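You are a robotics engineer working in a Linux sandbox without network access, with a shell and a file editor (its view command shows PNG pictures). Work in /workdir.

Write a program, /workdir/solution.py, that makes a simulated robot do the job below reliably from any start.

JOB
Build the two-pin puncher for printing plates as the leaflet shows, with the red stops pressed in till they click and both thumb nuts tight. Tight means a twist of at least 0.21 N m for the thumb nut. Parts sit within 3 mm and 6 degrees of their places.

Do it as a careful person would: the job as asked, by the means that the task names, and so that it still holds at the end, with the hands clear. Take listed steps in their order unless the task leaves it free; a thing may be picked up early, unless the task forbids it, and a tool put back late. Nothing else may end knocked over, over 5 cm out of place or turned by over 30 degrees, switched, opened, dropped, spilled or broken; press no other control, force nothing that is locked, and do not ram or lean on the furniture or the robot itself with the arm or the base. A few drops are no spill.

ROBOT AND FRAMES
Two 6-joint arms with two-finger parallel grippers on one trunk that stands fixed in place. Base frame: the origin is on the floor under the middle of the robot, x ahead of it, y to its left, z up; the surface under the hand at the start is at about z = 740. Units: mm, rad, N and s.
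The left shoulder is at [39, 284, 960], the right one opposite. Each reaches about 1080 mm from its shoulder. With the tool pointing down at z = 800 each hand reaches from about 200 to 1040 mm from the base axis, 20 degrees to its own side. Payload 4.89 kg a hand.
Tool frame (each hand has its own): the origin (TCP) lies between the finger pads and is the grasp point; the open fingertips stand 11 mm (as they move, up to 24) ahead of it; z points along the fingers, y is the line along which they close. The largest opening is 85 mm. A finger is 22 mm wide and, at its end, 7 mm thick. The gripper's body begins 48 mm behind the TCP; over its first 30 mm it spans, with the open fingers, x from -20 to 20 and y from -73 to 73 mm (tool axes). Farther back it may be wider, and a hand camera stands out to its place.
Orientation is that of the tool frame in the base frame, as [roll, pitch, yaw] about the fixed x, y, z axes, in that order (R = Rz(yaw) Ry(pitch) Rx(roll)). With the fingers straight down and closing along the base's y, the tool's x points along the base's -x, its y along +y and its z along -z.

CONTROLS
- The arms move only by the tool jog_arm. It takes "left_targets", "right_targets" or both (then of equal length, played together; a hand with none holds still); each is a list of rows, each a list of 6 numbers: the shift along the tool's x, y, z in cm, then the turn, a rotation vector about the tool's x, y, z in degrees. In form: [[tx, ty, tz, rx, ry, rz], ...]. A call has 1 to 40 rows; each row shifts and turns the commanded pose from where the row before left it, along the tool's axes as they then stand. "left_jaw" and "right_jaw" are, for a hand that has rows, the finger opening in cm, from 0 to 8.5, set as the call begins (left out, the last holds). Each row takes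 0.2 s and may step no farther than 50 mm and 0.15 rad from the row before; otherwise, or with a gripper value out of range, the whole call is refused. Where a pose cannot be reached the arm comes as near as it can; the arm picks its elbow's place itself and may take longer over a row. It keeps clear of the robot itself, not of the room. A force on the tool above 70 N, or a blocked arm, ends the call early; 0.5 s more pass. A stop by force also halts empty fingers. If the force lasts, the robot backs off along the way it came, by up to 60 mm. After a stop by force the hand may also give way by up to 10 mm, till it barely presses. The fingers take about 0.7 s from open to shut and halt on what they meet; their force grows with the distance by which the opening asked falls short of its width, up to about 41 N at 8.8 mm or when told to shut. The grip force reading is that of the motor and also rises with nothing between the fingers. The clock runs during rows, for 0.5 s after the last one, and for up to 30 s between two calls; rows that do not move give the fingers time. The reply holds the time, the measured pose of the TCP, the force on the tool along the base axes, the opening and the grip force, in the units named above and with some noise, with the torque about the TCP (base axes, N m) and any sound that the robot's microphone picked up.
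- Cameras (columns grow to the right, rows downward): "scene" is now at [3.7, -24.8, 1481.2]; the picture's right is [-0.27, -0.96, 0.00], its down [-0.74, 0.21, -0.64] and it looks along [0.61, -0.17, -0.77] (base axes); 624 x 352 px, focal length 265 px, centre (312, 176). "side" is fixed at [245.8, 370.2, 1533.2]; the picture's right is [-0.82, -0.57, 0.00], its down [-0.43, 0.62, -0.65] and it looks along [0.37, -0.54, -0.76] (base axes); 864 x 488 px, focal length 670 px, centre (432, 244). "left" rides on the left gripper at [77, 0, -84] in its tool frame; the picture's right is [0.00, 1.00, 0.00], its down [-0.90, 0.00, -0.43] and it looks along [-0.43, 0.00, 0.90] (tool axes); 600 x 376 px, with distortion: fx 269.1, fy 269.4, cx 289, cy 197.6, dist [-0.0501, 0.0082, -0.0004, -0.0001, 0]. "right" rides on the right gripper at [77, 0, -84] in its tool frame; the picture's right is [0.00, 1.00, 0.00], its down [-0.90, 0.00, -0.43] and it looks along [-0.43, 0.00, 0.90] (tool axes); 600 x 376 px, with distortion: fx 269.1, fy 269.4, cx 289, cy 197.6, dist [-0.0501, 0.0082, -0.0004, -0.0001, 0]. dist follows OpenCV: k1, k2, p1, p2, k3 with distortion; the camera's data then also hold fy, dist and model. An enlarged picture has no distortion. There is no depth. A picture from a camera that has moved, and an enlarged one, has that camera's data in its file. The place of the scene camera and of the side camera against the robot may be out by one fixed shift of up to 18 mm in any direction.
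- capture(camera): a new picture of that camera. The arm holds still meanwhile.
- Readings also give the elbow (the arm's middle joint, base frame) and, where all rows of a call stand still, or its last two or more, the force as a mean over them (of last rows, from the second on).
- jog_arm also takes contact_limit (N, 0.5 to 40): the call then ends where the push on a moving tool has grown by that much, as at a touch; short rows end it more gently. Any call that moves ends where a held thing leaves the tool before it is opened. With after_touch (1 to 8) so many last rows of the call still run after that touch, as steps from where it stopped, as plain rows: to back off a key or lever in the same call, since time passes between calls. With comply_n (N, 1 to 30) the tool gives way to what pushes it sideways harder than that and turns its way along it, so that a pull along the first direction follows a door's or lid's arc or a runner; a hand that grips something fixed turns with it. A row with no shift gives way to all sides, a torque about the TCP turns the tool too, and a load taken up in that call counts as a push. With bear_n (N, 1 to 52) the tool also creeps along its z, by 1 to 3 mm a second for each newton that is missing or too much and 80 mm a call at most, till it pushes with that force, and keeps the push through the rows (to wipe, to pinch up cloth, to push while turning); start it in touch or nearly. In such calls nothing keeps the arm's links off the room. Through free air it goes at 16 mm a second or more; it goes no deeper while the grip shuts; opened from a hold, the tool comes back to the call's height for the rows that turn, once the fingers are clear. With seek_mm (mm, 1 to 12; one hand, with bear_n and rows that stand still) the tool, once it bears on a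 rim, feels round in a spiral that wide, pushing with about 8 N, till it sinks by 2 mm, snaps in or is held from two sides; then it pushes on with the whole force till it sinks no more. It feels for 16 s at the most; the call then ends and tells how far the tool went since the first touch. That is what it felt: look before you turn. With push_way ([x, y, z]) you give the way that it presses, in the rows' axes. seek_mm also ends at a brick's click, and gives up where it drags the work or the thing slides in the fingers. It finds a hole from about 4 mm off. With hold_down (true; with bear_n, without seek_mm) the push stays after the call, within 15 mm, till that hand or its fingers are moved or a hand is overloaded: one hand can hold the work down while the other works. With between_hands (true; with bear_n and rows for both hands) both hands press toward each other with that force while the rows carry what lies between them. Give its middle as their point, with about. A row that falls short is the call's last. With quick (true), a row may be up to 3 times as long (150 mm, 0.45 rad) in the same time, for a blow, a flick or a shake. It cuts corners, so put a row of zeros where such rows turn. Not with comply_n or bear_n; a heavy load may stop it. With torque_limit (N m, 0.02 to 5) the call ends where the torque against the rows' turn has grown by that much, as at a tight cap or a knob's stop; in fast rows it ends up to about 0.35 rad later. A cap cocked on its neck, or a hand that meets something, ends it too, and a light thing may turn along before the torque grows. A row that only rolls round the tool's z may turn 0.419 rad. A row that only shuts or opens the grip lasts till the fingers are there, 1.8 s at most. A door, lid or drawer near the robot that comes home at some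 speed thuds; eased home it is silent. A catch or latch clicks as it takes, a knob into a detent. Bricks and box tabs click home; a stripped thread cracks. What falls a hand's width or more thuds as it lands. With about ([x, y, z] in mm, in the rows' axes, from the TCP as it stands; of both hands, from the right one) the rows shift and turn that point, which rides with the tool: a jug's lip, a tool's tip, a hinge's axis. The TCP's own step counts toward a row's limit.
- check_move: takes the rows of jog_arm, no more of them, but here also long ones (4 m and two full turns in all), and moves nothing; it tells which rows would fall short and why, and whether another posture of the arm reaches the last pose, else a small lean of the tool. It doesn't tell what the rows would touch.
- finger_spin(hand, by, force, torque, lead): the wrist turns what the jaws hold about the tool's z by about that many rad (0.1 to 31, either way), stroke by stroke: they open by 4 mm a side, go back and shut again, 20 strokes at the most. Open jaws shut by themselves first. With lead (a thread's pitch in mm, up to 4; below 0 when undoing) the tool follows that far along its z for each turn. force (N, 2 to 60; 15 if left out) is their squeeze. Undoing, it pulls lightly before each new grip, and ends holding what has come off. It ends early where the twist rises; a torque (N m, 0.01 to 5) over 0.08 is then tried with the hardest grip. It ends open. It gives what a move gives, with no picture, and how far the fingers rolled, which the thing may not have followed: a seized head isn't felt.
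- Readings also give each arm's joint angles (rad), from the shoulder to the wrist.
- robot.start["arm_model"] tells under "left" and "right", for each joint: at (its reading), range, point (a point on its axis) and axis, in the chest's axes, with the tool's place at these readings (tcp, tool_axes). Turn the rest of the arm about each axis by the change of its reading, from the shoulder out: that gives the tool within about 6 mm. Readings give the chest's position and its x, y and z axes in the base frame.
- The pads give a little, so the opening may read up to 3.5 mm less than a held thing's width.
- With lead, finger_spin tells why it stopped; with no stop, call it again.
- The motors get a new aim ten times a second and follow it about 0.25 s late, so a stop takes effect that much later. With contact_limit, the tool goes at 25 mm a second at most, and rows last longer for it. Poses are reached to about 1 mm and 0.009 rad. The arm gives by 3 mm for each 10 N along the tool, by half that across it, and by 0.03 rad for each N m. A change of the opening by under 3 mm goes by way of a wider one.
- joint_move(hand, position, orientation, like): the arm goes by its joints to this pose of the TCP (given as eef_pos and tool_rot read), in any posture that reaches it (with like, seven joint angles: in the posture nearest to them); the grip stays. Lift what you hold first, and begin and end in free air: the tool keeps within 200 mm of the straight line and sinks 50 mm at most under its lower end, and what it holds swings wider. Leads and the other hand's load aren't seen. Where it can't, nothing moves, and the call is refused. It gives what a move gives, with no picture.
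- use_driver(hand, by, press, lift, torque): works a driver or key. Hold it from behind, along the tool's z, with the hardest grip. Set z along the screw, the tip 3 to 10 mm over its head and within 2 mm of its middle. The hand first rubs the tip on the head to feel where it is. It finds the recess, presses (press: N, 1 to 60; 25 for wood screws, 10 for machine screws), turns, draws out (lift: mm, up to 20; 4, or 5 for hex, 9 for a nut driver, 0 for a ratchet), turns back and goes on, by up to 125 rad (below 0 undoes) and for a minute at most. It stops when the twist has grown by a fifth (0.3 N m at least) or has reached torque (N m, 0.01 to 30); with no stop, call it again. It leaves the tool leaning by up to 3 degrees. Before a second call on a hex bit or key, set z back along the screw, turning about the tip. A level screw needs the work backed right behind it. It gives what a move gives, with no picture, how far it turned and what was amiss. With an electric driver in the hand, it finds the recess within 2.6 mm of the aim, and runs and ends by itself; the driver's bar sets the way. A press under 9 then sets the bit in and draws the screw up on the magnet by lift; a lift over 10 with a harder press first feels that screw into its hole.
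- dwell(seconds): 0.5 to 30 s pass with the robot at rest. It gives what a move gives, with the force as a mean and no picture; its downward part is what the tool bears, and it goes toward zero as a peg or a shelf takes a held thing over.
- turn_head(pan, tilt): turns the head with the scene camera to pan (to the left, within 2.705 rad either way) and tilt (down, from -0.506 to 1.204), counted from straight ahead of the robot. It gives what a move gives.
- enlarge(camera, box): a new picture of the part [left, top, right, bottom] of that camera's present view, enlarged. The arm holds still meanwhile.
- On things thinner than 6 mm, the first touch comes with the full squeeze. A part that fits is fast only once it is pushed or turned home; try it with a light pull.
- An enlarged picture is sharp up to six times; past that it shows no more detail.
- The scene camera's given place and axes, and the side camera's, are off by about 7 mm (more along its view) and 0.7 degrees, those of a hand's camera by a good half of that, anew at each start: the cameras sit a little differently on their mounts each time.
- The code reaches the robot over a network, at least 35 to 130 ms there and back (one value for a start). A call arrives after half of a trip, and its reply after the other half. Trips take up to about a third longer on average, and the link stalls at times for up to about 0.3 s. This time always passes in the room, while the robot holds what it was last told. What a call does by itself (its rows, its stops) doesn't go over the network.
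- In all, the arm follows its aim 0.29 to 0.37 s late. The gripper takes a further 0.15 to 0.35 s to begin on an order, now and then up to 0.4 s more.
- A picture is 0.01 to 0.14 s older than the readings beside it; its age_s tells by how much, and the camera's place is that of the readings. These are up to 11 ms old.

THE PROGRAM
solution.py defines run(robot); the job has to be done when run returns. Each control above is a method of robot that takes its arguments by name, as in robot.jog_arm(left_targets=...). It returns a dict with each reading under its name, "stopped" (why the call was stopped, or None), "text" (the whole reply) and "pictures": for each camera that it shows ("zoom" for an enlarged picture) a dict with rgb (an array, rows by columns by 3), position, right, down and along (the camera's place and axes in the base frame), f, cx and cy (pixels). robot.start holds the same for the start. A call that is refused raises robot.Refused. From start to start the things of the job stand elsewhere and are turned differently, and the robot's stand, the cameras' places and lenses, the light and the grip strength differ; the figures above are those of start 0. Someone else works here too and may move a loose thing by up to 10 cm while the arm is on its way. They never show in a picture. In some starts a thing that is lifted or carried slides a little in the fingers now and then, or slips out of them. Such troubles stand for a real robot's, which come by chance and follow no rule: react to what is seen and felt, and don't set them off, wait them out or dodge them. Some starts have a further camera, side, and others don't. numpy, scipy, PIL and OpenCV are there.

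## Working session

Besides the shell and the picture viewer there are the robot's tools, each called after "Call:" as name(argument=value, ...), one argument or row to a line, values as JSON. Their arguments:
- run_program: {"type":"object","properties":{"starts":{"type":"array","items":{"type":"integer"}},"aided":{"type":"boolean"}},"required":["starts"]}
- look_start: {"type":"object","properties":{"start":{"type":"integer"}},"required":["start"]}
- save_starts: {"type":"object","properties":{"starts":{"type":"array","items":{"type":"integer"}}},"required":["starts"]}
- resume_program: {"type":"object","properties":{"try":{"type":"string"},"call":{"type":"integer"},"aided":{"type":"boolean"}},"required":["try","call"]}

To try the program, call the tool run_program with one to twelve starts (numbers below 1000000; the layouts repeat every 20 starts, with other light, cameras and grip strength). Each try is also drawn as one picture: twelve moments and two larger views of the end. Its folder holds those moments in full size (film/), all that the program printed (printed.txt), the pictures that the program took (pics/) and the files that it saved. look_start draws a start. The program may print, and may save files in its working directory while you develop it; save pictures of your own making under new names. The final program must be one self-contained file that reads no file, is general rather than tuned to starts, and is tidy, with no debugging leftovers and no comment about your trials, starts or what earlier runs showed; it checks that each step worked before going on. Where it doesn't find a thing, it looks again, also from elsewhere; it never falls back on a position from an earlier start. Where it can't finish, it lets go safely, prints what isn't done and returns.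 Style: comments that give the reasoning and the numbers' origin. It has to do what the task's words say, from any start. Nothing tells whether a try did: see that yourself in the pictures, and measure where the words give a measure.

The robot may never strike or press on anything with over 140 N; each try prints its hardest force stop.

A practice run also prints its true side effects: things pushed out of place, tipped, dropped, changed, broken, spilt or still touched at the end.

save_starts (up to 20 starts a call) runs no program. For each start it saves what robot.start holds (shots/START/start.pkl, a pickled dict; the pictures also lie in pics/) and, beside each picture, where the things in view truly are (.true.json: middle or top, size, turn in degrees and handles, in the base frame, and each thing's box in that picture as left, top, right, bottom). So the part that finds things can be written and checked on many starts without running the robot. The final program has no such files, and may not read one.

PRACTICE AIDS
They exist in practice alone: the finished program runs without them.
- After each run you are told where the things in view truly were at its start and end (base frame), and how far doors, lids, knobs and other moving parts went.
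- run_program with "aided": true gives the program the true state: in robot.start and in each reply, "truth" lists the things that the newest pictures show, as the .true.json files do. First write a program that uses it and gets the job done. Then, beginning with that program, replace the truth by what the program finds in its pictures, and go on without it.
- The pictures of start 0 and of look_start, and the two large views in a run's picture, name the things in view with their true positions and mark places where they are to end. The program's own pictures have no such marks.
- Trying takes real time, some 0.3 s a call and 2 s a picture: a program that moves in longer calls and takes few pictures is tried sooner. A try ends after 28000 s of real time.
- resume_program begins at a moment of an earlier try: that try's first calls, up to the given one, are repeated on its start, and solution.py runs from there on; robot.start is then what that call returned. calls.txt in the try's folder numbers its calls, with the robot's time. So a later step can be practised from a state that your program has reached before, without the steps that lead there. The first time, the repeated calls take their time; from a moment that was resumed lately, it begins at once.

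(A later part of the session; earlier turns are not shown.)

Call:
run_program(
  starts=[0,1,2,3,4,5,6,7,8,9],
  aided=true,
)

```text
start 0: the program ran to its end; ended at 111 s after 65 calls; force stops 0; side effects: none; picture: runs/014_start0/film.png
truly, at the start (base frame, mm): punch base middle [532.0, -128.0, 770.0], turned 15.0 degrees; guide plate middle [767.0, -148.0, 746.0], turned -98.0 degrees; punch die middle [731.0, 43.0, 750.0], turned -180.0 degrees; spacer middle [659.0, 28.0, 747.0], turned -75.0 degrees; die spring middle [726.0, -311.0, 752.0], turned -140.0 degrees; punch pin middle [615.0, 44.0, 766.0], turned -152.0 degrees; punch die middle [628.0, 161.0, 750.0], turned -68.0 degrees; spacer middle [716.0, -2.0, 747.0], turned -149.0 degrees; die spring middle [619.0, -289.0, 752.0], turned -77.0 degrees; punch pin middle [660.0, -20.0, 766.0], turned 144.0 degrees; press bar middle [667.0, -424.0, 760.0], turned -154.0 degrees; back stop middle [794.0, 159.0, 780.0], turned 89.0 degrees; thumb nut middle [641.0, -245.0, 747.0], turned -177.0 degrees; back stop middle [794.0, 119.0, 780.0], turned 89.0 degrees; thumb nut middle [856.0, -395.0, 747.0], turned 153.0 degrees; red roller middle [680.0, 310.0, 767.0], turned 0.0 degrees
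truly, at the end (base frame, mm): punch base middle [532.0, -128.0, 770.0], turned 15.0 degrees; guide plate middle [767.0, -148.0, 746.0], turned -98.0 degrees; punch die middle [731.0, 43.0, 750.0], turned -180.0 degrees; spacer middle [659.0, 28.0, 747.0], turned -75.0 degrees; die spring middle [726.0, -311.0, 752.0], turned -140.0 degrees; punch pin middle [615.0, 44.0, 766.0], turned -152.0 degrees; punch die middle [628.0, 161.0, 750.0], turned -68.0 degrees; spacer middle [716.0, -2.0, 747.0], turned -149.0 degrees; die spring middle [619.0, -289.0, 752.0], turned -77.0 degrees; punch pin middle [660.0, -20.0, 766.0], turned 144.0 degrees; press bar middle [667.0, -424.0, 760.0], turned -154.0 degrees; back stop middle [794.0, 159.0, 780.0], turned 89.0 degrees; thumb nut middle [641.0, -245.0, 747.0], turned -177.0 degrees; back stop middle [794.0, 119.0, 780.0], turned 89.0 degrees; thumb nut middle [856.0, -395.0, 747.0], turned 153.0 degrees; brown box left lid wing middle [362.0, -695.0, 741.0], turned to 0.0 degrees (shut 90.0, open 0.0)
truly, parts that move: brown box left lid wing turns from 90 (shut) to 0 (open) degrees: 0 at the start, 0 to 0 on the way, 0 at the end; brown box lid flap turns from 90 (shut) to 0 (open) degrees: 0 at the start, 0 to 0 on the way, 0 at the end
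69.6] e[ 0.3  1.  -0.4] r[-0. -0.  1.] w85.3 g0.0 F[-0.1, 0.2, 0.5] M[0.01, -0.01, -0.01] 
  #34 pic
  #35 t52.8 r jog 10r jaw=8.5 -> [ 857.7 -250.1 1069.1] e[ 0.7 -0.1 -0.9] r[-0. -0.  1.] w85.3 g0.1 F[-0.8, -0.2, -0.5] M[-0.03, 0.0, -0.01] 
  #36 pic
  #37 t55.2 r jog 8r jaw=8.5 -> [ 686.7 -250.  1070.7] e[-0.3  0.   0.7] r[-0. -0.  1.] w85.3 g0.1 F[-0.2, -0.3, 0.4] M[0.0, 0.04, -0.02] 
  #38 pic
  #39 t57.6 r jog 8r jaw=8.5 -> [ 517.7 -250.  1069.4] e[ 0.7  0.  -0.6] r[-0. -0.  1.] w85.3 g0.0 F[0.1, 0.3, -0.4] M[-0.02, 0.02, 0.0] 
  #40 pic
  #41 t60.0 r jog 8r jaw=8.5 -> [ 347.5 -249.9 1069.1] e[ 0.5  0.1 -0.9] r[-0. -0.  1.] w85.3 g0.1 F[0.5, 0.5, 0.0] M[0.0, 0.03, -0.03] 
  #42 pic
  #43 t63.9 r jog 15r -> [ 350.5 -621.  1069.4] e[ 0.5 -1.  -0.6] r[-0. -0.  1.] w85.3 g0.2 F[-0.5, 0.5, -0.8] M[-0.01, -0.01, 0.0] 
  #44 t69.2 l jog 23r -> [ 535.4 -127.7  953. ] e[-2.   0.3 -0.8] r[ 2. -3. -2.] w85.2 g0.1 F[-1.0, -0.1, -0.5] M[0.01, 0.0, 0.0] 
  #45 pic
  #46 t72.8 l jog 14r -> [469.4 -89.2 929.3] e[ 0.3 -0.4  0.6] r[ 2. -0. -3.] w85.2 g0.1 F[0.1, 0.1, 0.2] M[0.01, 0.01, -0.02] 
  #47 pic
  #48 t77.0 l jog 17r -> [ 416.6 -100.7  928.2] e[1.  0.5 0.1] r[4. 0. 0.] w85.2 g0.1 F[-0.9, -0.1, -0.5] M[0.01, 0.0, -0.02] 
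  #49 pic
  #50 t80.3 l jog 12r -> [ 581.4 -143.5  932.4] e[ 0.4  0.2 -0.2] r[-3. -1. -0.] w85.2 g0.0 F[0.0, -0.6, -0.8] M[-0.02, -0.05, -0.01] 
  #51 pic
  #52 t82.5 l jog 7r -> [ 474.9 -110.5  984.2] e[0.4 0.5 0.7] r[1. 0. 1.] w85.2 g0.0 F[0.4, 0.1, -0.3] M[0.02, 0.03, -0.01] 
  #53 pic
  #54 t88.3 l jog 25r -> [ 350.4  619.7 1070.7] e[ 0.4 -0.3  0.7] r[-2.  2. -2.] w85.2 g0.1 F[0.3, -0.1, 0.3] M[-0.01, -0.01, 0.0] 
  #55 t92.5 r jog 17r -> [ 536.3 -127.3  953.2] e[-1.1  0.7 -0.6] r[ 1. -0. -2.] w85.3 g0.1 F[0.2, 0.0, 0.5] M[-0.02, -0.02, -0.04] 
  #56 pic
  #57 t96.1 r jog 14r -> [469.7 -88.1 928.7] e[ 0.6  0.7 -0. ] r[-0.  1.  4.] w85.3 g0.1 F[-0.3, -0.8, -0.2] M[-0.02, 0.01, -0.02] 
  #58 pic
  #59 t100.3 r jog 17r -> [ 415.6 -100.7  928.6] e[-0.   0.5  0.5] r[ 1.  1. -0.] w85.3 g0.0 F[-0.1, -0.1, 0.6] M[0.0, 0.02, 0.0] 
  #60 pic
  #61 t103.6 r jog 12r -> [ 581.2 -143.2  932.6] e[ 0.2  0.5 -0. ] r[ 4. -2. -0.] w85.3 g0.1 F[0.0, -0.5, 0.3] M[0.01, 0.02, 0.03] 
  #62 pic
  #63 t105.8 r jog 7r -> [ 474.9 -111.5  983.7] e[ 0.4 -0.5  0.2] r[-1. -3.  5.] w85.3 g0.0 F[0.5, 0.4, 0.3] M[-0.01, -0.03, -0.01] 
  #64 pic
  #65 t110.7 r jog 20r -> [ 349.5 -620.5 1068.7] e[-0.5 -0.5 -1.3] r[0. 4. 2.] w85.3 g0.0 F[-0.4, -0.6, 0.6] M[0.01, -0.01, 0.01]

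start 1: the program ran to its end; ended at 111 s after 65 calls; force stops 0; side effects: none; picture: runs/014_start1/film.png
truly, at the start (base frame, mm): punch base middle [520.0, -67.0, 770.0], turned 24.0 degrees; guide plate middle [782.0, -83.0, 746.0], turned -79.0 degrees; punch die middle [597.0, 78.0, 750.0], turned -21.0 degrees; spacer middle [687.0, -165.0, 747.0], turned 38.0 degrees; die spring middle [641.0, -293.0, 752.0], turned -179.0 degrees; punch pin middle [688.0, 17.0, 766.0], turned -65.0 degrees; punch die middle [473.0, 217.0, 750.0], turned -68.0 degrees; spacer middle [502.0, 83.0, 747.0], turned -126.0 degrees; die spring middle [799.0, -419.0, 752.0], turned -59.0 degrees; punch pin middle [771.0, 112.0, 766.0], turned -94.0 degrees; press bar middle [749.0, -401.0, 760.0], turned -90.0 degrees; back stop middle [678.0, 281.0, 780.0], turned 122.0 degrees; thumb nut middle [517.0, -261.0, 747.0], turned -139.0 degrees; back stop middle [700.0, 247.0, 780.0], turned 122.0 degrees; thumb nut middle [467.0, -384.0, 747.0], turned -53.0 degrees; pin block middle [710.0, 230.0, 759.0], turned -58.0 degrees
truly, at the end (base frame, mm): punch base middle [520.0, -67.0, 770.0], turned 24.0 degrees; guide plate middle [782.0, -83.0, 746.0], turned -79.0 degrees; punch die middle [597.0, 78.0, 750.0], turned -21.0 degrees; spacer middle [687.0, -165.0, 747.0], turned 38.0 degrees; die spring middle [641.0, -293.0, 752.0], turned -179.0 degrees; punch pin middle [688.0, 17.0, 766.0], turned -65.0 degrees; punch die middle [473.0, 217.0, 750.0], turned -68.0 degrees; spacer middle [502.0, 83.0, 747.0], turned -126.0 degrees; die spring middle [799.0, -419.0, 752.0], turned -59.0 degrees; punch pin middle [771.0, 112.0, 766.0],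 turned -94.0 degrees; press bar middle [749.0, -401.0, 760.0], turned -90.0 degrees; back stop middle [678.0, 281.0, 780.0], turned 122.0 degrees; thumb nut middle [517.0, -261.0, 747.0], turned -139.0 degrees; back stop middle [700.0, 247.0, 780.0], turned 122.0 degrees; thumb nut middle [467.0, -384.0, 747.0], turned -53.0 degrees; brown box left lid wing middle [362.0, -645.0, 741.0], turned to 0.0 degrees (shut 90.0, open 0.0)
truly, parts that move: brown box left lid wing turns from 90 (shut) to 0 (open) degrees: 0 at the start, 0 to 0 on the way, 0 at the end; brown box lid flap turns from 90 (shut) to 0 (open) degrees: 0 at the start, 0 to 0 on the way, 0 at the end
-> [ 856.8 -501.3 1069.4] e[-0.2 -1.3 -0.6] r[ 1. -0. -0.] w85.2 g0.1 F[-0.2, 0.4, -0.1] M[0.05, 0.02, 0.0] 
  #34 pic
  #35 t53.0 r jog 10r jaw=8.5 -> [ 855.6 -250.1 1069.7] e[-1.4 -0.1 -0.3] r[ 1. -0. -0.] w85.2 g0.1 F[-0.2, 0.1, -1.3] M[0.02, -0.02, -0.03] 
  #36 pic
  #37 t55.5 r jog 8r jaw=8.5 -> [ 688.1 -248.7 1068.9] e[ 1.1  1.3 -1.1] r[ 1. -0. -0.] w85.2 g0.1 F[-0.5, 0.2, -0.1] M[0.01, 0.03, 0.0] 
  #38 pic
  #39 t57.9 r jog 8r jaw=8.5 -> [ 520.4 -250.1 1070.1] e[ 3.4 -0.1  0.1] r[ 1. -0. -0.] w85.2 g0.1 F[0.1, 0.0, -0.1] M[-0.01, 0.0, -0.03] 
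  #40 pic
  #41 t60.4 r jog 8r jaw=8.5 -> [ 347.5 -249.8 1071.4] e[0.5 0.2 1.4] r[ 1. -0. -0.] w85.2 g0.0 F[0.3, -0.2, -0.4] M[0.01, 0.05, 0.01] 
  #42 pic
  #43 t64.3 r jog 15r -> [ 348.3 -620.  1068.6] e[-1.7  0.  -1.4] r[ 1. -0. -0.] w85.2 g0.0 F[-0.3, -1.0, 0.0] M[0.03, 0.01, -0.01] 
  #44 t69.2 l jog 21r -> [525.3 -67.4 954. ] e[-0.1 -0.4  0.2] r[1. 0. 5.] w85.0 g0.1 F[-0.5, -0.3, 0.5] M[0.01, 0.0, 0.0] 
  #45 pic
  #46 t72.9 l jog 14r -> [457.  -29.2 929.1] e[-0.1 -1.4  0.4] r[-2.  1.  0.] w85.0 g0.1 F[-0.2, 0.4, 0.4] M[0.0, 0.02, 0.0] 
  #47 pic
  #48 t77.2 l jog 17r -> [403.6 -40.1 927.7] e[-0.   0.1 -0.4] r[-2.  1.  1.] w85.0 g0.0 F[0.6, -0.1, -0.8] M[0.01, -0.02, -0.05] 
  #49 pic
  #50 t80.4 l jog 12r -> [568.3 -83.  934.2] e[-0.7 -0.3  1.6] r[-2. -3.  1.] w85.0 g0.1 F[0.6, -0.6, -0.2] M[-0.05, -0.01, 0.01] 
  #51 pic
  #52 t82.7 l jog 7r -> [463.9 -48.9 982.5] e[ 1.4  1.1 -1. ] r[ 2. -2. -1.] w85.0 g0.2 F[0.3, 0.5, -0.7] M[0.01, 0.04, 0.02] 
  #53 pic
  #54 t88.2 l jog 23r -> [ 351.9  619.6 1068.8] e[ 1.9 -0.4 -1.2] r[-2. -0.  2.] w85.0 g0.1 F[-0.6, 0.5, -0.8] M[-0.03, -0.02, -0.03] 
  #55 t92.5 r jog 18r -> [526.3 -66.  952.7] e[ 0.9  1.  -1.1] r[-0.  0. -3.] w85.2 g0.1 F[0.0, -0.3, 0.4] M[0.02, -0.02, -0.01] 
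  #56 pic
  #57 t96.2 r jog 14r -> [457.2 -27.6 928.4] e[ 0.1  0.2 -0.3] r[-2.  1.  0.] w85.2 g0.1 F[0.5, -0.8, -0.3] M[-0.03, 0.01, 0.01] 
  #58 pic
  #59 t100.5 r jog 17r -> [403.7 -40.2 929.2] e[ 0.1 -0.   1.1] r[ 3.  1. -4.] w85.2 g0.1 F[0.7, 0.7, 0.0] M[-0.05, -0.03, 0.05] 
  #60 pic
  #61 t103.7 r jog 12r -> [568.3 -82.7 932.6] e[-0.7 -0.  -0. ] r[ 5.  0. -1.] w85.2 g0.0 F[0.8, -0.5, -1.1] M[-0.01, -0.01, -0.02] 
  #62 pic
  #63 t106.0 r jog 7r -> [463.4 -49.9 983.6] e[0.9 0.1 0.1] r[2. 0. 0.] w85.2 g0.0 F[0.0, -0.1, -0.6] M[-0.03, 0.06, 0.03] 
  #64 pic
  #65 t111.1 r jog 21r -> [ 349.3 -619.5 1068.6] e[-0.7  0.5 -1.4] r[ 1. -2.  1.] w85.2 g0.0 F[-0.1, 0.1, -0.1] M[0.01, 0.02, 0.0]

start 2: the program ran to its end; ended at 110 s after 65 calls; force stops 0; side effects: none; picture: runs/014_start2/film.png
truly, at the start (base frame, mm): punch base middle [496.0, -40.0, 770.0], turned -137.0 degrees; guide plate middle [670.0, -130.0, 746.0], turned -88.0 degrees; punch die middle [646.0, 224.0, 750.0], turned 121.0 degrees; spacer middle [405.0, 118.0, 747.0], turned 106.0 degrees; die spring middle [541.0, -358.0, 752.0], turned -129.0 degrees; punch pin middle [784.0, 135.0, 766.0], turned -149.0 degrees; punch die middle [645.0, 141.0, 750.0], turned 128.0 degrees; spacer middle [735.0, 4.0, 747.0], turned -126.0 degrees; die spring middle [748.0, -106.0, 752.0], turned 145.0 degrees; punch pin middle [604.0, 143.0, 766.0], turned 39.0 degrees; press bar middle [440.0, -360.0, 760.0], turned 108.0 degrees; back stop middle [712.0, 176.0, 780.0], turned 85.0 degrees; thumb nut middle [585.0, -201.0, 747.0], turned 118.0 degrees; back stop middle [709.0, 136.0, 780.0], turned 85.0 degrees; thumb nut middle [527.0, -196.0, 747.0], turned 31.0 degrees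; red roller middle [630.0, 310.0, 767.0], turned 0.0 degrees
truly, at the end (base frame, mm): punch base middle [496.0, -40.0, 770.0], turned -137.0 degrees; guide plate middle [670.0, -130.0, 746.0], turned -88.0 degrees; punch die middle [646.0, 224.0, 750.0], turned 121.0 degrees; spacer middle [405.0, 118.0, 747.0], turned 106.0 degrees; die spring middle [541.0, -358.0, 752.0], turned -129.0 degrees; punch pin middle [784.0, 135.0, 766.0], turned -149.0 degrees; punch die middle [645.0, 141.0, 750.0], turned 128.0 degrees; spacer middle [735.0, 4.0, 747.0], turned -126.0 degrees; die spring middle [748.0, -106.0, 752.0], turned 145.0 degrees; punch pin middle [604.0, 143.0, 766.0], turned 39.0 degrees; press bar middle [440.0, -360.0, 760.0], turned 108.0 degrees; back stop middle [712.0, 176.0, 780.0], turned 85.0 degrees; thumb nut middle [585.0, -201.0, 747.0], turned 118.0 degrees; back stop middle [709.0, 136.0, 780.0], turned 85.0 degrees; thumb nut middle [527.0, -196.0, 747.0], turned 31.0 degrees; knurled knob middle [553.0, 505.0, 849.0], turned -90.0 degrees
truly, parts that move: brown box lid flap turns from 90 (shut) to 0 (open) degrees: 0 at the start, 0 to 0 on the way, 0 at the end
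 pic
  #33 t49.4 r jog 8r jaw=8.5 -> [ 857.9 -499.8 1071.9] e[0.9 0.2 1.9] r[1. 0. 1.] w85.2 g0.1 F[0.6, -0.3, 0.0] M[-0.02, -0.03, -0.01] 
  #34 pic
  #35 t52.2 r jog 10r jaw=8.5 -> [ 856.6 -249.6 1069.1] e[-0.4  0.4 -0.9] r[1. 0. 1.] w85.2 g0.0 F[0.3, 0.1, -0.4] M[-0.02, -0.01, -0.02] 
  #36 pic
  #37 t54.6 r jog 8r jaw=8.5 -> [ 687.3 -248.4 1070.9] e[0.3 1.6 0.9] r[1. 0. 1.] w85.2 g0.1 F[1.1, 0.5, -0.4] M[0.01, -0.04, 0.02] 
  #38 pic
  #39 t57.0 r jog 8r jaw=8.5 -> [ 517.8 -251.  1069.9] e[ 0.8 -1.  -0.1] r[1. 0. 1.] w85.2 g0.1 F[0.5, 0.3, 0.1] M[-0.02, 0.0, 0.01] 
  #40 pic
  #41 t59.4 r jog 8r jaw=8.5 -> [ 349.5 -249.  1068.6] e[ 2.5  1.  -1.4] r[1. 0. 1.] w85.2 g0.0 F[0.2, -0.7, 0.3] M[0.0, -0.02, 0.02] 
  #42 pic
  #43 t63.2 r jog 15r -> [ 348.9 -621.7 1071. ] e[-1.1 -1.7  1. ] r[1. 0. 1.] w85.2 g0.0 F[-0.6, -0.1, -0.4] M[-0.04, 0.01, 0.02] 
  #44 t68.1 l jog 21r -> [501.9 -38.3 954.1] e[0.5 1.7 0.3] r[-1. -2. -0.] w85.5 g0.1 F[0.0, 0.0, -0.4] M[0.0, 0.02, -0.02] 
  #45 pic
  #46 t71.7 l jog 14r -> [433.4  -1.2 927.6] e[ 0.3 -0.4 -1.1] r[-2.  1.  2.] w85.5 g0.0 F[0.1, -0.3, -0.6] M[0.0, 0.01, 0.0] 
  #47 pic
  #48 t75.9 l jog 17r -> [379.4 -12.6 927.4] e[-0.2  0.6 -0.7] r[-4. -3. -2.] w85.5 g0.1 F[-0.5, 0.8, -0.4] M[0.01, 0.0, -0.01] 
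  #49 pic
  #50 t79.1 l jog 12r -> [544.8 -54.7 932.7] e[-0.2  1.   0.1] r[0. 1. 1.] w85.5 g0.1 F[0.1, 0.5, 0.3] M[0.03, -0.02, -0.02] 
  #51 pic
  #52 t81.3 l jog 7r -> [438.4 -23.2 985.3] e[-0.1 -0.2  1.8] r[ 5. -2.  1.] w85.5 g0.0 F[-0.3, 0.5, 0.1] M[-0.03, -0.01, -0.01] 
  #53 pic
  #54 t86.7 l jog 23r -> [ 349.   621.7 1069.8] e[-1.   1.7 -0.2] r[-4. -2. -2.] w85.5 g0.0 F[0.9, 0.7, -0.3] M[-0.03, -0.01, -0.01] 
  #55 t91.2 r jog 19r -> [502.1 -38.8 954.1] e[0.7 1.2 0.3] r[ 0. -3. -1.] w85.2 g0.1 F[-0.1, 0.1, 0.1] M[0.01, 0.0, 0.0] 
  #56 pic
  #57 t94.8 r jog 14r -> [434.   -0.8 928. ] e[ 0.9  0.  -0.7] r[ 0. -1.  0.] w85.2 g0.1 F[0.2, 0.5, 0.4] M[0.01, 0.0, -0.03] 
  #58 pic
  #59 t99.0 r jog 17r -> [379.7 -12.8 927.5] e[ 0.1  0.4 -0.6] r[-1. -2. -1.] w85.2 g0.2 F[-0.4, 0.0, 1.0] M[0.0, 0.01, 0.0] 
  #60 pic
  #61 t102.2 r jog 12r -> [544.2 -56.4 930.5] e[-0.8 -0.7 -2.1] r[-2. -3. -0.] w85.2 g0.2 F[-1.2, 0.0, 0.6] M[-0.01, 0.01, 0.03] 
  #62 pic
  #63 t104.4 r jog 7r -> [439.5 -22.2 985.2] e[1.  0.8 1.7] r[ 3.  1. -1.] w85.2 g0.1 F[-0.8, -1.1, -0.2] M[0.02, -0.03, 0.02] 
  #64 pic
  #65 t109.6 r jog 22r -> [ 349.7 -620.9 1067.4] e[-0.3 -0.9 -2.6] r[-2. -0.  1.] w85.2 g0.1 F[0.5, -0.2, 1.4] M[0.0, -0.03, -0.02]

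start 3: the program ran to its end; ended at 108 s after 65 calls; force stops 0; side effects: none; picture: runs/014_start3/film.png
truly, at the start (base frame, mm): punch base middle [620.0, -40.0, 770.0], turned -90.0 degrees; guide plate middle [789.0, -10.0, 746.0], turned 92.0 degrees; punch die middle [669.0, 226.0, 750.0], turned 173.0 degrees; spacer middle [600.0, 203.0, 747.0], turned 41.0 degrees; die spring middle [506.0, -56.0, 752.0], turned 179.0 degrees; punch pin middle [415.0, 177.0, 766.0], turned 162.0 degrees; punch die middle [645.0, 121.0, 750.0], turned -12.0 degrees; spacer middle [682.0, 267.0, 747.0], turned 151.0 degrees; die spring middle [532.0, -182.0, 752.0], turned 96.0 degrees; punch pin middle [701.0, 6.0, 766.0], turned 136.0 degrees; press bar middle [806.0, -315.0, 760.0], turned 81.0 degrees; back stop middle [770.0, 259.0, 780.0], turned 96.0 degrees; thumb nut middle [724.0, -249.0, 747.0], turned -157.0 degrees; back stop middle [774.0, 219.0, 780.0], turned 96.0 degrees; thumb nut middle [608.0, -224.0, 747.0], turned 144.0 degrees; red roller middle [680.0, 360.0, 767.0], turned 0.0 degrees
truly, at the end (base frame, mm): punch base middle [620.0, -40.0, 770.0], turned -90.0 degrees; guide plate middle [789.0, -10.0, 746.0], turned 92.0 degrees; punch die middle [669.0, 226.0, 750.0], turned 173.0 degrees; spacer middle [600.0, 203.0, 747.0], turned 41.0 degrees; die spring middle [506.0, -56.0, 752.0], turned 179.0 degrees; punch pin middle [415.0, 177.0, 766.0], turned 162.0 degrees; punch die middle [645.0, 121.0, 750.0], turned -12.0 degrees; spacer middle [682.0, 267.0, 747.0], turned 151.0 degrees; die spring middle [532.0, -182.0, 752.0], turned 96.0 degrees; punch pin middle [701.0, 6.0, 766.0], turned 136.0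 degrees; press bar middle [806.0, -315.0, 760.0], turned 81.0 degrees; back stop middle [770.0, 259.0, 780.0], turned 96.0 degrees; thumb nut middle [724.0, -249.0, 747.0], turned -157.0 degrees; back stop middle [774.0, 219.0, 780.0], turned 96.0 degrees; thumb nut middle [608.0, -224.0, 747.0], turned 144.0 degrees; brown box left lid wing middle [362.0, -645.0, 741.0], turned to 0.0 degrees (shut 90.0, open 0.0)
truly, parts that move: brown box left lid wing turns from 90 (shut) to 0 (open) degrees: 0 at the start, 0 to 0 on the way, 0 at the end; brown box lid flap turns from 90 (shut) to 0 (open) degrees: 0 at the start, 0 to 0 on the way, 0 at the end
855.5 -499.  1069.6] e[-1.5  1.  -0.4] r[ 0. -0. -1.] w85.3 g0.2 F[0.0, 0.4, -0.3] M[-0.03, 0.0, -0.02] 
  #34 pic
  #35 t51.3 r jog 10r jaw=8.5 -> [ 857.1 -250.7 1069.7] e[ 0.1 -0.7 -0.3] r[ 0. -0. -1.] w85.3 g0.1 F[0.0, -0.6, -0.8] M[-0.01, -0.01, 0.02] 
  #36 pic
  #37 t53.7 r jog 8r jaw=8.5 -> [ 686.5 -250.2 1068.6] e[-0.5 -0.2 -1.4] r[ 0. -0. -1.] w85.3 g0.0 F[-0.1, -1.1, 0.0] M[0.01, -0.04, 0.01] 
  #38 pic
  #39 t56.0 r jog 8r jaw=8.5 -> [ 518.8 -250.9 1070.1] e[ 1.8 -0.9  0.1] r[ 0. -0. -1.] w85.3 g0.0 F[-0.6, -0.1, -0.7] M[0.0, -0.03, 0.03] 
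  #40 pic
  #41 t58.4 r jog 8r jaw=8.5 -> [ 347.  -250.1 1068.7] e[ 0.  -0.1 -1.3] r[ 0. -0. -1.] w85.3 g0.1 F[-0.6, 0.4, 0.4] M[0.02, 0.0, 0.01] 
  #42 pic
  #43 t62.1 r jog 15r -> [ 347.9 -620.7 1068.7] e[-2.1 -0.7 -1.3] r[ 0. -0. -1.] w85.3 g0.2 F[0.2, -0.3, -0.9] M[0.02, 0.01, 0.01] 
  #44 t67.2 l jog 22r -> [624.2 -40.7 954.4] e[-1.2 -0.7  0.6] r[ 2. -5. -2.] w85.1 g0.1 F[0.4, -0.6, -0.2] M[-0.03, 0.01, -0.03] 
  #45 pic
  #46 t70.7 l jog 14r -> [558.3  -0.5 928.9] e[1.2 0.3 0.2] r[ 2. -0.  1.] w85.1 g0.1 F[-0.7, -0.4, 0.8] M[-0.01, -0.03, 0.03] 
  #47 pic
  #48 t74.9 l jog 17r -> [504.8 -12.  928.6] e[1.2 1.2 0.5] r[-1. -1. -1.] w85.1 g0.2 F[0.8, 0.1, -0.2] M[0.01, 0.0, 0.02] 
  #49 pic
  #50 t78.0 l jog 12r -> [668.  -55.4 933.2] e[-1.   0.3  0.6] r[ 4. -2. -0.] w85.1 g0.0 F[-0.1, -0.3, -0.2] M[0.03, 0.03, -0.02] 
  #51 pic
  #52 t80.2 l jog 7r -> [562.3 -22.3 985.8] e[-0.2  0.7  2.3] r[-1. -5.  3.] w85.1 g0.1 F[-0.8, 0.1, 0.0] M[-0.01, -0.03, 0.03] 
  #53 pic
  #54 t85.5 l jog 23r -> [ 350.8  621.1 1068.6] e[ 0.8  1.1 -1.4] r[-4. -2.  4.] w85.1 g0.2 F[-0.6, 1.1, 0.5] M[0.02, -0.01, 0.02] 
  #55 t90.2 r jog 20r -> [626.2 -42.  956.1] e[ 0.8 -2.   2.3] r[-2.  0. -1.] w85.3 g0.1 F[0.7, 0.1, 0.4] M[0.02, -0.03, 0.01] 
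  #56 pic
  #57 t93.7 r jog 14r -> [556.9  -0.7 927.5] e[-0.2  0.1 -1.2] r[ 0. -6.  0.] w85.3 g0.0 F[-0.1, -0.1, 0.7] M[-0.01, 0.01, -0.02] 
  #58 pic
  #59 t97.9 r jog 17r -> [502.9 -13.4 927.6] e[-0.7 -0.2 -0.5] r[ 4.  0. -3.] w85.3 g0.0 F[0.3, -0.7, -0.3] M[-0.03, -0.01, 0.04] 
  #60 pic
  #61 t101.0 r jog 12r -> [668.7 -55.1 931.8] e[-0.3  0.6 -0.8] r[-2. -1.  3.] w85.3 g0.0 F[-0.6, -0.1, 0.9] M[0.01, 0.0, -0.01] 
  #62 pic
  #63 t103.2 r jog 7r -> [563.8 -22.6 983.6] e[1.3 0.4 0.1] r[-0. -1. -1.] w85.3 g0.0 F[-0.4, -0.7, -0.2] M[0.0, -0.01, 0.0] 
  #64 pic
  #65 t108.4 r jog 22r -> [ 349.2 -618.2 1071. ] e[-0.8  1.8  1. ] r[-2. -3.  2.] w85.3 g0.1 F[-0.4, 0.1, 0.4] M[-0.04, -0.02, 0.0]

start 4: the program crashed; ended at 75 s after 47 calls; force stops 0; side effects: none; picture: runs/014_start4/film.png
truly, at the start (base frame, mm): punch base middle [445.0, -433.0, 770.0], turned 168.0 degrees; guide plate middle [513.0, -91.0, 746.0], turned -61.0 degrees; punch die middle [547.0, 155.0, 750.0], turned -16.0 degrees; spacer middle [640.0, -188.0, 747.0], turned -61.0 degrees; die spring middle [696.0, -309.0, 752.0], turned 166.0 degrees; punch pin middle [639.0, 56.0, 766.0], turned -61.0 degrees; punch die middle [811.0, 143.0, 750.0], turned -94.0 degrees; spacer middle [389.0, 169.0, 747.0], turned -43.0 degrees; die spring middle [633.0, -103.0, 752.0], turned -17.0 degrees; punch pin middle [745.0, -101.0, 766.0], turned 37.0 degrees; press bar middle [701.0, -467.0, 760.0], turned -7.0 degrees; back stop middle [707.0, 101.0, 780.0], turned 87.0 degrees; thumb nut middle [435.0, -291.0, 747.0], turned -7.0 degrees; back stop middle [705.0, 61.0, 780.0], turned 87.0 degrees; thumb nut middle [639.0, -372.0, 747.0], turned 89.0 degrees; pin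 block middle [704.0, 41.0, 759.0], turned -93.0 degrees
truly, at the end (base frame, mm): punch base middle [445.0, -433.0, 770.0], turned 168.0 degrees; guide plate middle [513.0, -91.0, 746.0], turned -61.0 degrees; punch die middle [547.0, 155.0, 750.0], turned -16.0 degrees; spacer middle [640.0, -188.0, 747.0], turned -61.0 degrees; die spring middle [696.0, -309.0, 752.0], turned 166.0 degrees; punch pin middle [639.0, 56.0, 766.0], turned -61.0 degrees; punch die middle [811.0, 143.0, 750.0], turned -94.0 degrees; spacer middle [389.0, 169.0, 747.0], turned -43.0 degrees; die spring middle [633.0, -103.0, 752.0], turned -17.0 degrees; punch pin middle [745.0, -101.0, 766.0], turned 37.0 degrees; press bar middle [701.0, -467.0, 760.0], turned -7.0 degrees; back stop middle [707.0, 101.0, 780.0], turned 87.0 degrees; thumb nut middle [435.0, -291.0, 747.0], turned -7.0 degrees; back stop middle [705.0, 61.0, 780.0], turned 87.0 degrees; thumb nut middle [639.0, -372.0, 747.0], turned 89.0 degrees; brown box lid flap middle [420.0, -649.0, 741.0], turned to 0.0 degrees (shut 90.0, open 0.0)
truly, parts that move: brown box lid flap turns from 90 (shut) to 0 (open) degrees: 0 at the start, 0 to 0 on the way, 0 at the end
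1.] w85.3 g0.1 F[-0.4, -0.4, -0.1] M[-0.01, -0.03, 0.01] 
  #25 pic
  #26 t41.0 l jog 25r -> [ 350.1  617.8 1071.3] e[ 0.1 -2.2  1.3] r[-2.  0. -2.] w85.3 g0.1 F[-1.3, -0.4, -0.4] M[0.01, -0.01, -0.01] 
  #27 t42.9 r jog 6r jaw=8.5 -> [ 347.3 -498.7 1069.8] e[ 0.3  1.3 -0.2] r[-1. -0.  0.] w85.2 g0.1 F[0.4, 0.2, 0.4] M[-0.02, 0.02, 0.0] 
  #28 pic
  #29 t45.4 r jog 8r jaw=8.5 -> [ 518.  -499.7 1070.1] e[1.  0.3 0.1] r[-1. -0.  0.] w85.2 g0.1 F[-0.8, -0.4, -0.3] M[0.04, -0.02, 0.0] 
  #30 pic
  #31 t47.9 r jog 8r jaw=8.5 -> [ 689.9 -499.4 1070.8] e[2.9 0.6 0.8] r[-1. -0.  0.] w85.2 g0.0 F[-0.3, -0.4, -0.2] M[0.03, -0.01, -0.03] 
  #32 pic
  #33 t50.4 r jog 8r jaw=8.5 -> [ 855.7 -500.6 1070.5] e[-1.3 -0.6  0.5] r[-1. -0.  0.] w85.2 g0.0 F[-0.2, -0.2, -0.8] M[-0.01, 0.0, -0.01] 
  #34 pic
  #35 t53.3 r jog 10r jaw=8.5 -> [ 856.3 -250.  1071.8] e[-0.7  0.   1.8] r[-1. -0.  0.] w85.2 g0.1 F[-0.6, -0.2, 0.2] M[0.0, 0.0, 0.0] 
  #36 pic
  #37 t55.8 r jog 8r jaw=8.5 -> [ 686.6 -251.7 1067.6] e[-0.4 -1.7 -2.4] r[-1. -0.  0.] w85.2 g0.0 F[0.8, 0.5, -0.1] M[0.01, -0.01, 0.03] 
  #38 pic
  #39 t58.4 r jog 8r jaw=8.5 -> [ 516.8 -250.1 1069.5] e[-0.2 -0.1 -0.5] r[-1. -0.  0.] w85.2 g0.0 F[0.2, -0.1, 1.4] M[0.0, 0.02, -0.02] 
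  #40 pic
  #41 t60.9 r jog 8r jaw=8.5 -> [ 348.6 -250.6 1070. ] e[ 1.6 -0.6  0. ] r[-1. -0.  0.] w85.2 g0.1 F[0.5, 0.2, 0.0] M[-0.03, -0.01, 0.0] 
  #42 pic
  #43 t64.8 r jog 15r -> [ 349.6 -619.6 1069.6] e[-0.4  0.4 -0.4] r[-1. -0.  0.] w85.2 g0.0 F[-0.6, -0.3, -0.5] M[-0.01, -0.04, -0.02] 
  #44 t71.3 l jog 29r -> [ 381.6 -393.7  927.5] e[-0.5  0.1 -1.2] r[ 2.  4. -3.] w85.3 g0.1 F[0.2, 0.5, -0.4] M[0.01, 0.0, -0.03] 
  #45 pic
  #46 t74.2 l jog 17r -> [ 347.2 -401.   927.5] e[18.6  5.2 -0.6] r[  -5.   93. -687.] w85.3 g0.1 F[0.3, -0.2, 0.2] M[-0.02, 0.01, 0.01] 
  #47 t75.2 l jog 8r -> [ 347.3 -401.   927.5] e[18.7  5.2 -0.6] r[  -5.   93. -687.] w85.3 g0.0 F[0.5, 0.6, 1.0] M[0.0, 0.0, -0.01] 
Traceback (most recent call last):
  File "solution.py", line 614, in run
    h.go(T); h.look(apply(B,[[x,y,20] for x in(-125,125) for y in(-50,50)]))
    ~~~~^^^
  File "solution.py", line 505, in go
    raise Trouble(f'the {self.side} hand stopped {miss:.0f} mm short ({stopped})')
<run_path>.Trouble: the left hand stopped 19 mm short (None)

start 5: the program ran to its end; ended at 112 s after 65 calls; force stops 0; side effects: none; picture: runs/014_start5/film.png
truly, at the start (base frame, mm): punch base middle [538.0, 166.0, 770.0], turned -152.0 degrees; guide plate middle [818.0, 75.0, 746.0], turned 84.0 degrees; punch die middle [733.0, 224.0, 750.0], turned -9.0 degrees; spacer middle [696.0, -53.0, 747.0], turned -159.0 degrees; die spring middle [549.0, -3.0, 752.0], turned 123.0 degrees; punch pin middle [700.0, 344.0, 766.0], turned -87.0 degrees; punch die middle [749.0, 147.0, 750.0], turned -146.0 degrees; spacer middle [732.0, 284.0, 747.0], turned 155.0 degrees; die spring middle [636.0, -249.0, 752.0], turned -111.0 degrees; punch pin middle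 [680.0, 305.0, 766.0], turned 48.0 degrees; press bar middle [754.0, -186.0, 760.0], turned 76.0 degrees; back stop middle [813.0, 346.0, 780.0], turned 93.0 degrees; thumb nut middle [534.0, -101.0, 747.0], turned -9.0 degrees; back stop middle [815.0, 306.0, 780.0], turned 93.0 degrees; thumb nut middle [648.0, -29.0, 747.0], turned 174.0 degrees; red roller middle [730.0, 460.0, 767.0], turned 0.0 degrees
truly, at the end (base frame, mm): punch base middle [538.0, 166.0, 770.0], turned -152.0 degrees; guide plate middle [818.0, 75.0, 746.0], turned 84.0 degrees; punch die middle [733.0, 224.0, 750.0], turned -9.0 degrees; spacer middle [696.0, -53.0, 747.0], turned -159.0 degrees; die spring middle [549.0, -3.0, 752.0], turned 123.0 degrees; punch pin middle [700.0, 344.0, 766.0], turned -87.0 degrees; punch die middle [749.0, 147.0, 750.0], turned -146.0 degrees; spacer middle [732.0, 284.0, 747.0], turned 155.0 degrees; die spring middle [636.0, -249.0, 752.0], turned -111.0 degrees; punch pin middle [680.0, 305.0, 766.0], turned 48.0 degrees; press bar middle [754.0, -186.0, 760.0], turned 76.0 degrees; back stop middle [813.0, 346.0, 780.0], turned 93.0 degrees; thumb nut middle [534.0, -101.0, 747.0], turned -9.0 degrees; back stop middle [815.0, 306.0, 780.0], turned 93.0 degrees; thumb nut middle [648.0, -29.0, 747.0], turned 174.0 degrees; brown box left back ear middle [401.0, -654.0, 741.0], turned to 0.0 degrees (shut 90.0, open 0.0)
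truly, parts that move: brown box left back ear turns from 90 (shut) to 0 (open) degrees: 0 at the start, 0 to 0 on the way, 0 at the end; brown box left lid wing turns from 90 (shut) to 0 (open) degrees: 0 at the start, 0 to 0 on the way, 0 at the end; brown box lid flap turns from 90 (shut) to 0 (open) degrees: 0 at the start, 0 to 0 on the way, 0 at the end; brown box right lid wing turns from 90 (shut) to 0 (open) degrees: 0 at the start, 0 to 0 on the way, 0 at the end
57.7 -499.3 1068.2] e[ 0.7  0.7 -1.8] r[ 1. -0. -1.] w85.1 g0.0 F[0.0, 0.7, 0.5] M[0.01, 0.02, 0.0] 
  #34 pic
  #35 t53.4 r jog 10r jaw=8.5 -> [ 856.5 -249.9 1070.4] e[-0.5  0.1  0.4] r[ 1. -0. -1.] w85.1 g0.1 F[0.1, 0.0, -1.5] M[0.01, -0.01, -0.03] 
  #36 pic
  #37 t55.9 r jog 8r jaw=8.5 -> [ 688.1 -252.  1069.5] e[ 1.1 -2.  -0.5] r[ 1. -0. -1.] w85.1 g0.1 F[-0.2, 0.3, 0.2] M[-0.01, 0.01, 0.04] 
  #38 pic
  #39 t58.4 r jog 8r jaw=8.5 -> [ 517.1 -248.7 1069.1] e[ 0.1  1.3 -0.9] r[ 1. -0. -1.] w85.1 g0.0 F[0.3, 0.2, -0.3] M[-0.03, 0.04, -0.01] 
  #40 pic
  #41 t60.8 r jog 8r jaw=8.5 -> [ 346.6 -249.5 1067.9] e[-0.4  0.5 -2.1] r[ 1. -0. -1.] w85.1 g0.1 F[-0.8, 0.3, -0.2] M[0.0, 0.02, 0.01] 
  #42 pic
  #43 t64.7 r jog 15r -> [ 349.8 -620.3 1068.6] e[-0.2 -0.3 -1.4] r[ 1. -0. -1.] w85.1 g0.1 F[0.4, -0.8, -0.3] M[0.0, -0.04, 0.03] 
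  #44 t68.6 l jog 16r -> [544.7 163.6 952.1] e[ 1.3 -2.4 -1.7] r[ 3. -2.  5.] w85.1 g0.0 F[0.5, -0.1, 0.2] M[0.0, -0.01, 0.01] 
  #45 pic
  #46 t72.3 l jog 14r -> [474.1 205.3 929.4] e[-1.   0.1  0.7] r[-2. -1.  0.] w85.1 g0.0 F[-0.6, 0.2, -0.2] M[-0.01, -0.03, 0.02] 
  #47 pic
  #48 t76.6 l jog 17r -> [420.8 193.7 928.6] e[-0.8  0.9  0.5] r[-0. -3. -4.] w85.1 g0.0 F[-0.7, -0.6, -0.4] M[-0.01, 0.03, 0.02] 
  #49 pic
  #50 t79.8 l jog 12r -> [587.  150.2 933.4] e[-0.  -0.1  0.8] r[ 0.  0. -0.] w85.1 g0.0 F[-0.4, -0.1, -0.8] M[0.02, 0.01, -0.05] 
  #51 pic
  #52 t82.1 l jog 7r -> [479.9 181.5 983.9] e[-0.6 -1.5  0.4] r[ 2. -2.  2.] w85.1 g0.0 F[-0.2, -0.5, -0.1] M[0.03, 0.01, 0.0] 
  #53 pic
  #54 t86.5 l jog 18r -> [ 350.7  618.8 1070.1] e[ 0.7 -1.2  0.1] r[-3.  3. -2.] w85.1 g0.0 F[-0.2, 0.0, 0.0] M[0.01, 0.0, 0.01] 
  #55 t92.1 r jog 24r -> [544.6 165.2 954.4] e[ 1.2 -0.8  0.6] r[-3. -2.  5.] w85.1 g0.0 F[-0.2, -0.2, 0.2] M[0.01, 0.05, -0.02] 
  #56 pic
  #57 t95.8 r jog 14r -> [475.4 204.2 928.4] e[ 0.3 -1.  -0.3] r[ 4. -5. -1.] w85.1 g0.2 F[0.2, -0.8, -0.4] M[-0.03, -0.02, 0.02] 
  #58 pic
  #59 t100.1 r jog 17r -> [421.1 192.3 927.9] e[-0.5 -0.5 -0.2] r[-1. -4. -1.] w85.1 g0.0 F[-0.6, -0.7, -0.4] M[-0.05, 0.04, 0.03] 
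  #60 pic
  #61 t103.3 r jog 12r -> [587.  149.8 933.6] e[-0.  -0.5  1. ] r[ 4. -1. -1.] w85.1 g0.2 F[-0.4, -0.1, -0.4] M[-0.01, -0.02, 0.0] 
  #62 pic
  #63 t105.6 r jog 7r -> [481.3 183.4 983.2] e[ 0.8  0.4 -0.3] r[-2. -1. -1.] w85.1 g0.0 F[-0.5, -0.3, 0.7] M[0.01, 0.0, 0.01] 
  #64 pic
  #65 t111.8 r jog 27r -> [ 351.2 -618.  1070.8] e[1.2 2.  0.8] r[ 2.  4. -2.] w85.1 g0.1 F[0.6, 0.4, 0.2] M[0.0, 0.0, -0.03]

start 6: the program ran to its end; ended at 117 s after 65 calls; force stops 0; side effects: none; picture: runs/014_start6/film.png
truly, at the start (base frame, mm): punch base middle [670.0, 10.0, 770.0], turned -90.0 degrees; guide plate middle [818.0, 28.0, 746.0], turned 68.0 degrees; punch die middle [697.0, 318.0, 750.0], turned -56.0 degrees; spacer middle [946.0, 335.0, 747.0], turned -149.0 degrees; die spring middle [802.0, -178.0, 752.0], turned 120.0 degrees; punch pin middle [764.0, 250.0, 766.0], turned 109.0 degrees; punch die middle [651.0, 232.0, 750.0], turned 23.0 degrees; spacer middle [465.0, 233.0, 747.0], turned 149.0 degrees; die spring middle [745.0, -158.0, 752.0], turned -159.0 degrees; punch pin middle [709.0, 206.0, 766.0], turned 164.0 degrees; press bar middle [531.0, -314.0, 760.0], turned -171.0 degrees; back stop middle [829.0, 313.0, 780.0], turned 103.0 degrees; thumb nut middle [582.0, -59.0, 747.0], turned -158.0 degrees; back stop middle [838.0, 274.0, 780.0], turned 103.0 degrees; thumb nut middle [682.0, -171.0, 747.0], turned 16.0 degrees; knurled knob middle [653.0, 605.0, 849.0], turned -90.0 degrees
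truly, at the end (base frame, mm): punch base middle [670.0, 10.0, 770.0], turned -90.0 degrees; guide plate middle [818.0, 28.0, 746.0], turned 68.0 degrees; punch die middle [697.0, 318.0, 750.0], turned -56.0 degrees; spacer middle [946.0, 335.0, 747.0], turned -149.0 degrees; die spring middle [802.0, -178.0, 752.0], turned 120.0 degrees; punch pin middle [764.0, 250.0, 766.0], turned 109.0 degrees; punch die middle [651.0, 232.0, 750.0], turned 23.0 degrees; spacer middle [465.0, 233.0, 747.0], turned 149.0 degrees; die spring middle [745.0, -158.0, 752.0], turned -159.0 degrees; punch pin middle [709.0, 206.0, 766.0], turned 164.0 degrees; press bar middle [531.0, -314.0, 760.0], turned -171.0 degrees; back stop middle [829.0, 313.0, 780.0], turned 103.0 degrees; thumb nut middle [582.0, -59.0, 747.0], turned -158.0 degrees; back stop middle [838.0, 274.0, 780.0], turned 103.0 degrees; thumb nut middle [682.0, -171.0, 747.0], turned 16.0 degrees; brown box left lid wing middle [412.0, -595.0, 741.0], turned to 0.0 degrees (shut 90.0, open 0.0)
truly, parts that move: brown box left lid wing turns from 90 (shut) to 0 (open) degrees: 0 at the start, 0 to 0 on the way, 0 at the end; brown box lid flap turns from 90 (shut) to 0 (open) degrees: 0 at the start, 0 to 0 on the way, 0 at the end; brown box right lid wing turns from 90 (shut) to 0 (open) degrees: 0 at the start, 0 to 0 on the way, 0 at the end
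8r jaw=8.5 -> [ 857.  -499.9 1070.9] e[0.  0.1 0.9] r[2. 0. 1.] w85.1 g0.1 F[-0.1, -1.0, 0.1] M[-0.01, 0.01, -0.02] 
  #34 pic
  #35 t55.3 r jog 10r jaw=8.5 -> [ 856.8 -250.7 1070.3] e[-0.2 -0.7  0.3] r[2. 0. 1.] w85.1 g0.1 F[-0.7, -0.2, 1.4] M[0.0, 0.01, -0.01] 
  #36 pic
  #37 t57.9 r jog 8r jaw=8.5 -> [ 686.9 -250.5 1070.1] e[-0.1 -0.5  0.1] r[2. 0. 1.] w85.1 g0.1 F[-0.7, -0.8, 0.1] M[-0.03, -0.03, -0.02] 
  #38 pic
  #39 t60.6 r jog 8r jaw=8.5 -> [ 517.1 -250.6 1070. ] e[ 0.1 -0.6  0. ] r[2. 0. 1.] w85.1 g0.1 F[1.0, -0.4, -0.3] M[0.03, -0.02, 0.03] 
  #40 pic
  #41 t63.1 r jog 8r jaw=8.5 -> [ 347.4 -250.3 1069.9] e[ 0.4 -0.3 -0.1] r[2. 0. 1.] w85.1 g0.0 F[-0.6, -0.3, 0.4] M[0.01, -0.03, -0.01] 
  #42 pic
  #43 t67.2 r jog 15r -> [ 350.2 -621.3 1070.3] e[ 0.2 -1.3  0.3] r[2. 0. 1.] w85.1 g0.2 F[-0.7, 0.1, -0.4] M[-0.01, 0.0, 0.03] 
  #44 t72.2 l jog 21r -> [675.3  10.  954.6] e[-0.1  0.   0.8] r[ 3. -2. -3.] w85.4 g0.0 F[0.7, -0.2, -0.1] M[0.0, 0.04, 0.01] 
  #45 pic
  #46 t76.1 l jog 14r -> [608.1  49.4 929.1] e[1.  0.2 0.4] r[ 1. -0.  4.] w85.4 g0.1 F[-0.8, 0.0, 0.5] M[0.01, -0.03, 0.0] 
  #47 pic
  #48 t80.5 l jog 17r -> [554.4  36.5 928.5] e[ 0.8 -0.3  0.4] r[-3.  3. -5.] w85.4 g0.2 F[0.7, -0.6, 0.5] M[0.02, 0.02, 0.01] 
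  #49 pic
  #50 t83.9 l jog 12r -> [718.2  -6.6 932.3] e[-0.8 -0.9 -0.3] r[ 0.  2. -2.] w85.4 g0.1 F[0.3, -0.6, 0.6] M[0.02, -0.01, 0.0] 
  #51 pic
  #52 t86.3 l jog 7r -> [612.1  27.2 982.8] e[-0.4  0.2 -0.7] r[ 2. -2.  1.] w85.4 g0.0 F[0.0, -0.2, -0.8] M[0.01, 0.03, -0.01] 
  #53 pic
  #54 t91.9 l jog 23r -> [ 348.3  619.7 1070.3] e[-1.7 -0.3  0.3] r[ 2. -3. -2.] w85.4 g0.2 F[-0.4, 0.0, 0.1] M[0.01, 0.02, -0.01] 
  #55 t96.9 r jog 21r -> [674.8   9.4 954. ] e[-0.6 -0.6  0.2] r[-1. -5. -0.] w85.1 g0.2 F[-0.1, -0.3, 0.2] M[-0.02, 0.01, 0.0] 
  #56 pic
  #57 t100.7 r jog 14r -> [607.2  49.  928.8] e[ 0.1 -0.2  0.1] r[ 1. -4.  0.] w85.1 g0.0 F[-0.6, -0.2, -0.6] M[0.05, 0.0, -0.04] 
  #58 pic
  #59 t105.2 r jog 17r -> [554.5  37.3 927.8] e[ 0.9  0.5 -0.3] r[-2. -3.  1.] w85.1 g0.0 F[0.5, 0.5, -1.2] M[-0.03, 0.02, 0.0] 
  #60 pic
  #61 t108.7 r jog 12r -> [719.3  -6.3 933.4] e[ 0.3 -0.6  0.8] r[-2. -1.  1.] w85.1 g0.0 F[-0.3, 0.0, 1.0] M[0.02, 0.03, -0.03] 
  #62 pic
  #63 t111.1 r jog 7r -> [612.7  26.6 983.2] e[ 0.2 -0.4 -0.3] r[-1. -3. -2.] w85.1 g0.0 F[-0.3, -0.1, 0.1] M[-0.02, -0.01, -0.02] 
  #64 pic
  #65 t117.0 r jog 24r -> [ 351.2 -619.7 1070.7] e[1.2 0.3 0.7] r[-2.  2. -2.] w85.1 g0.0 F[-0.3, -0.2, -0.5] M[-0.01, 0.01, 0.02]

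start 7: the program ran to its end; ended at 111 s after 66 calls; force stops 0; side effects: none; picture: runs/014_start7/film.png
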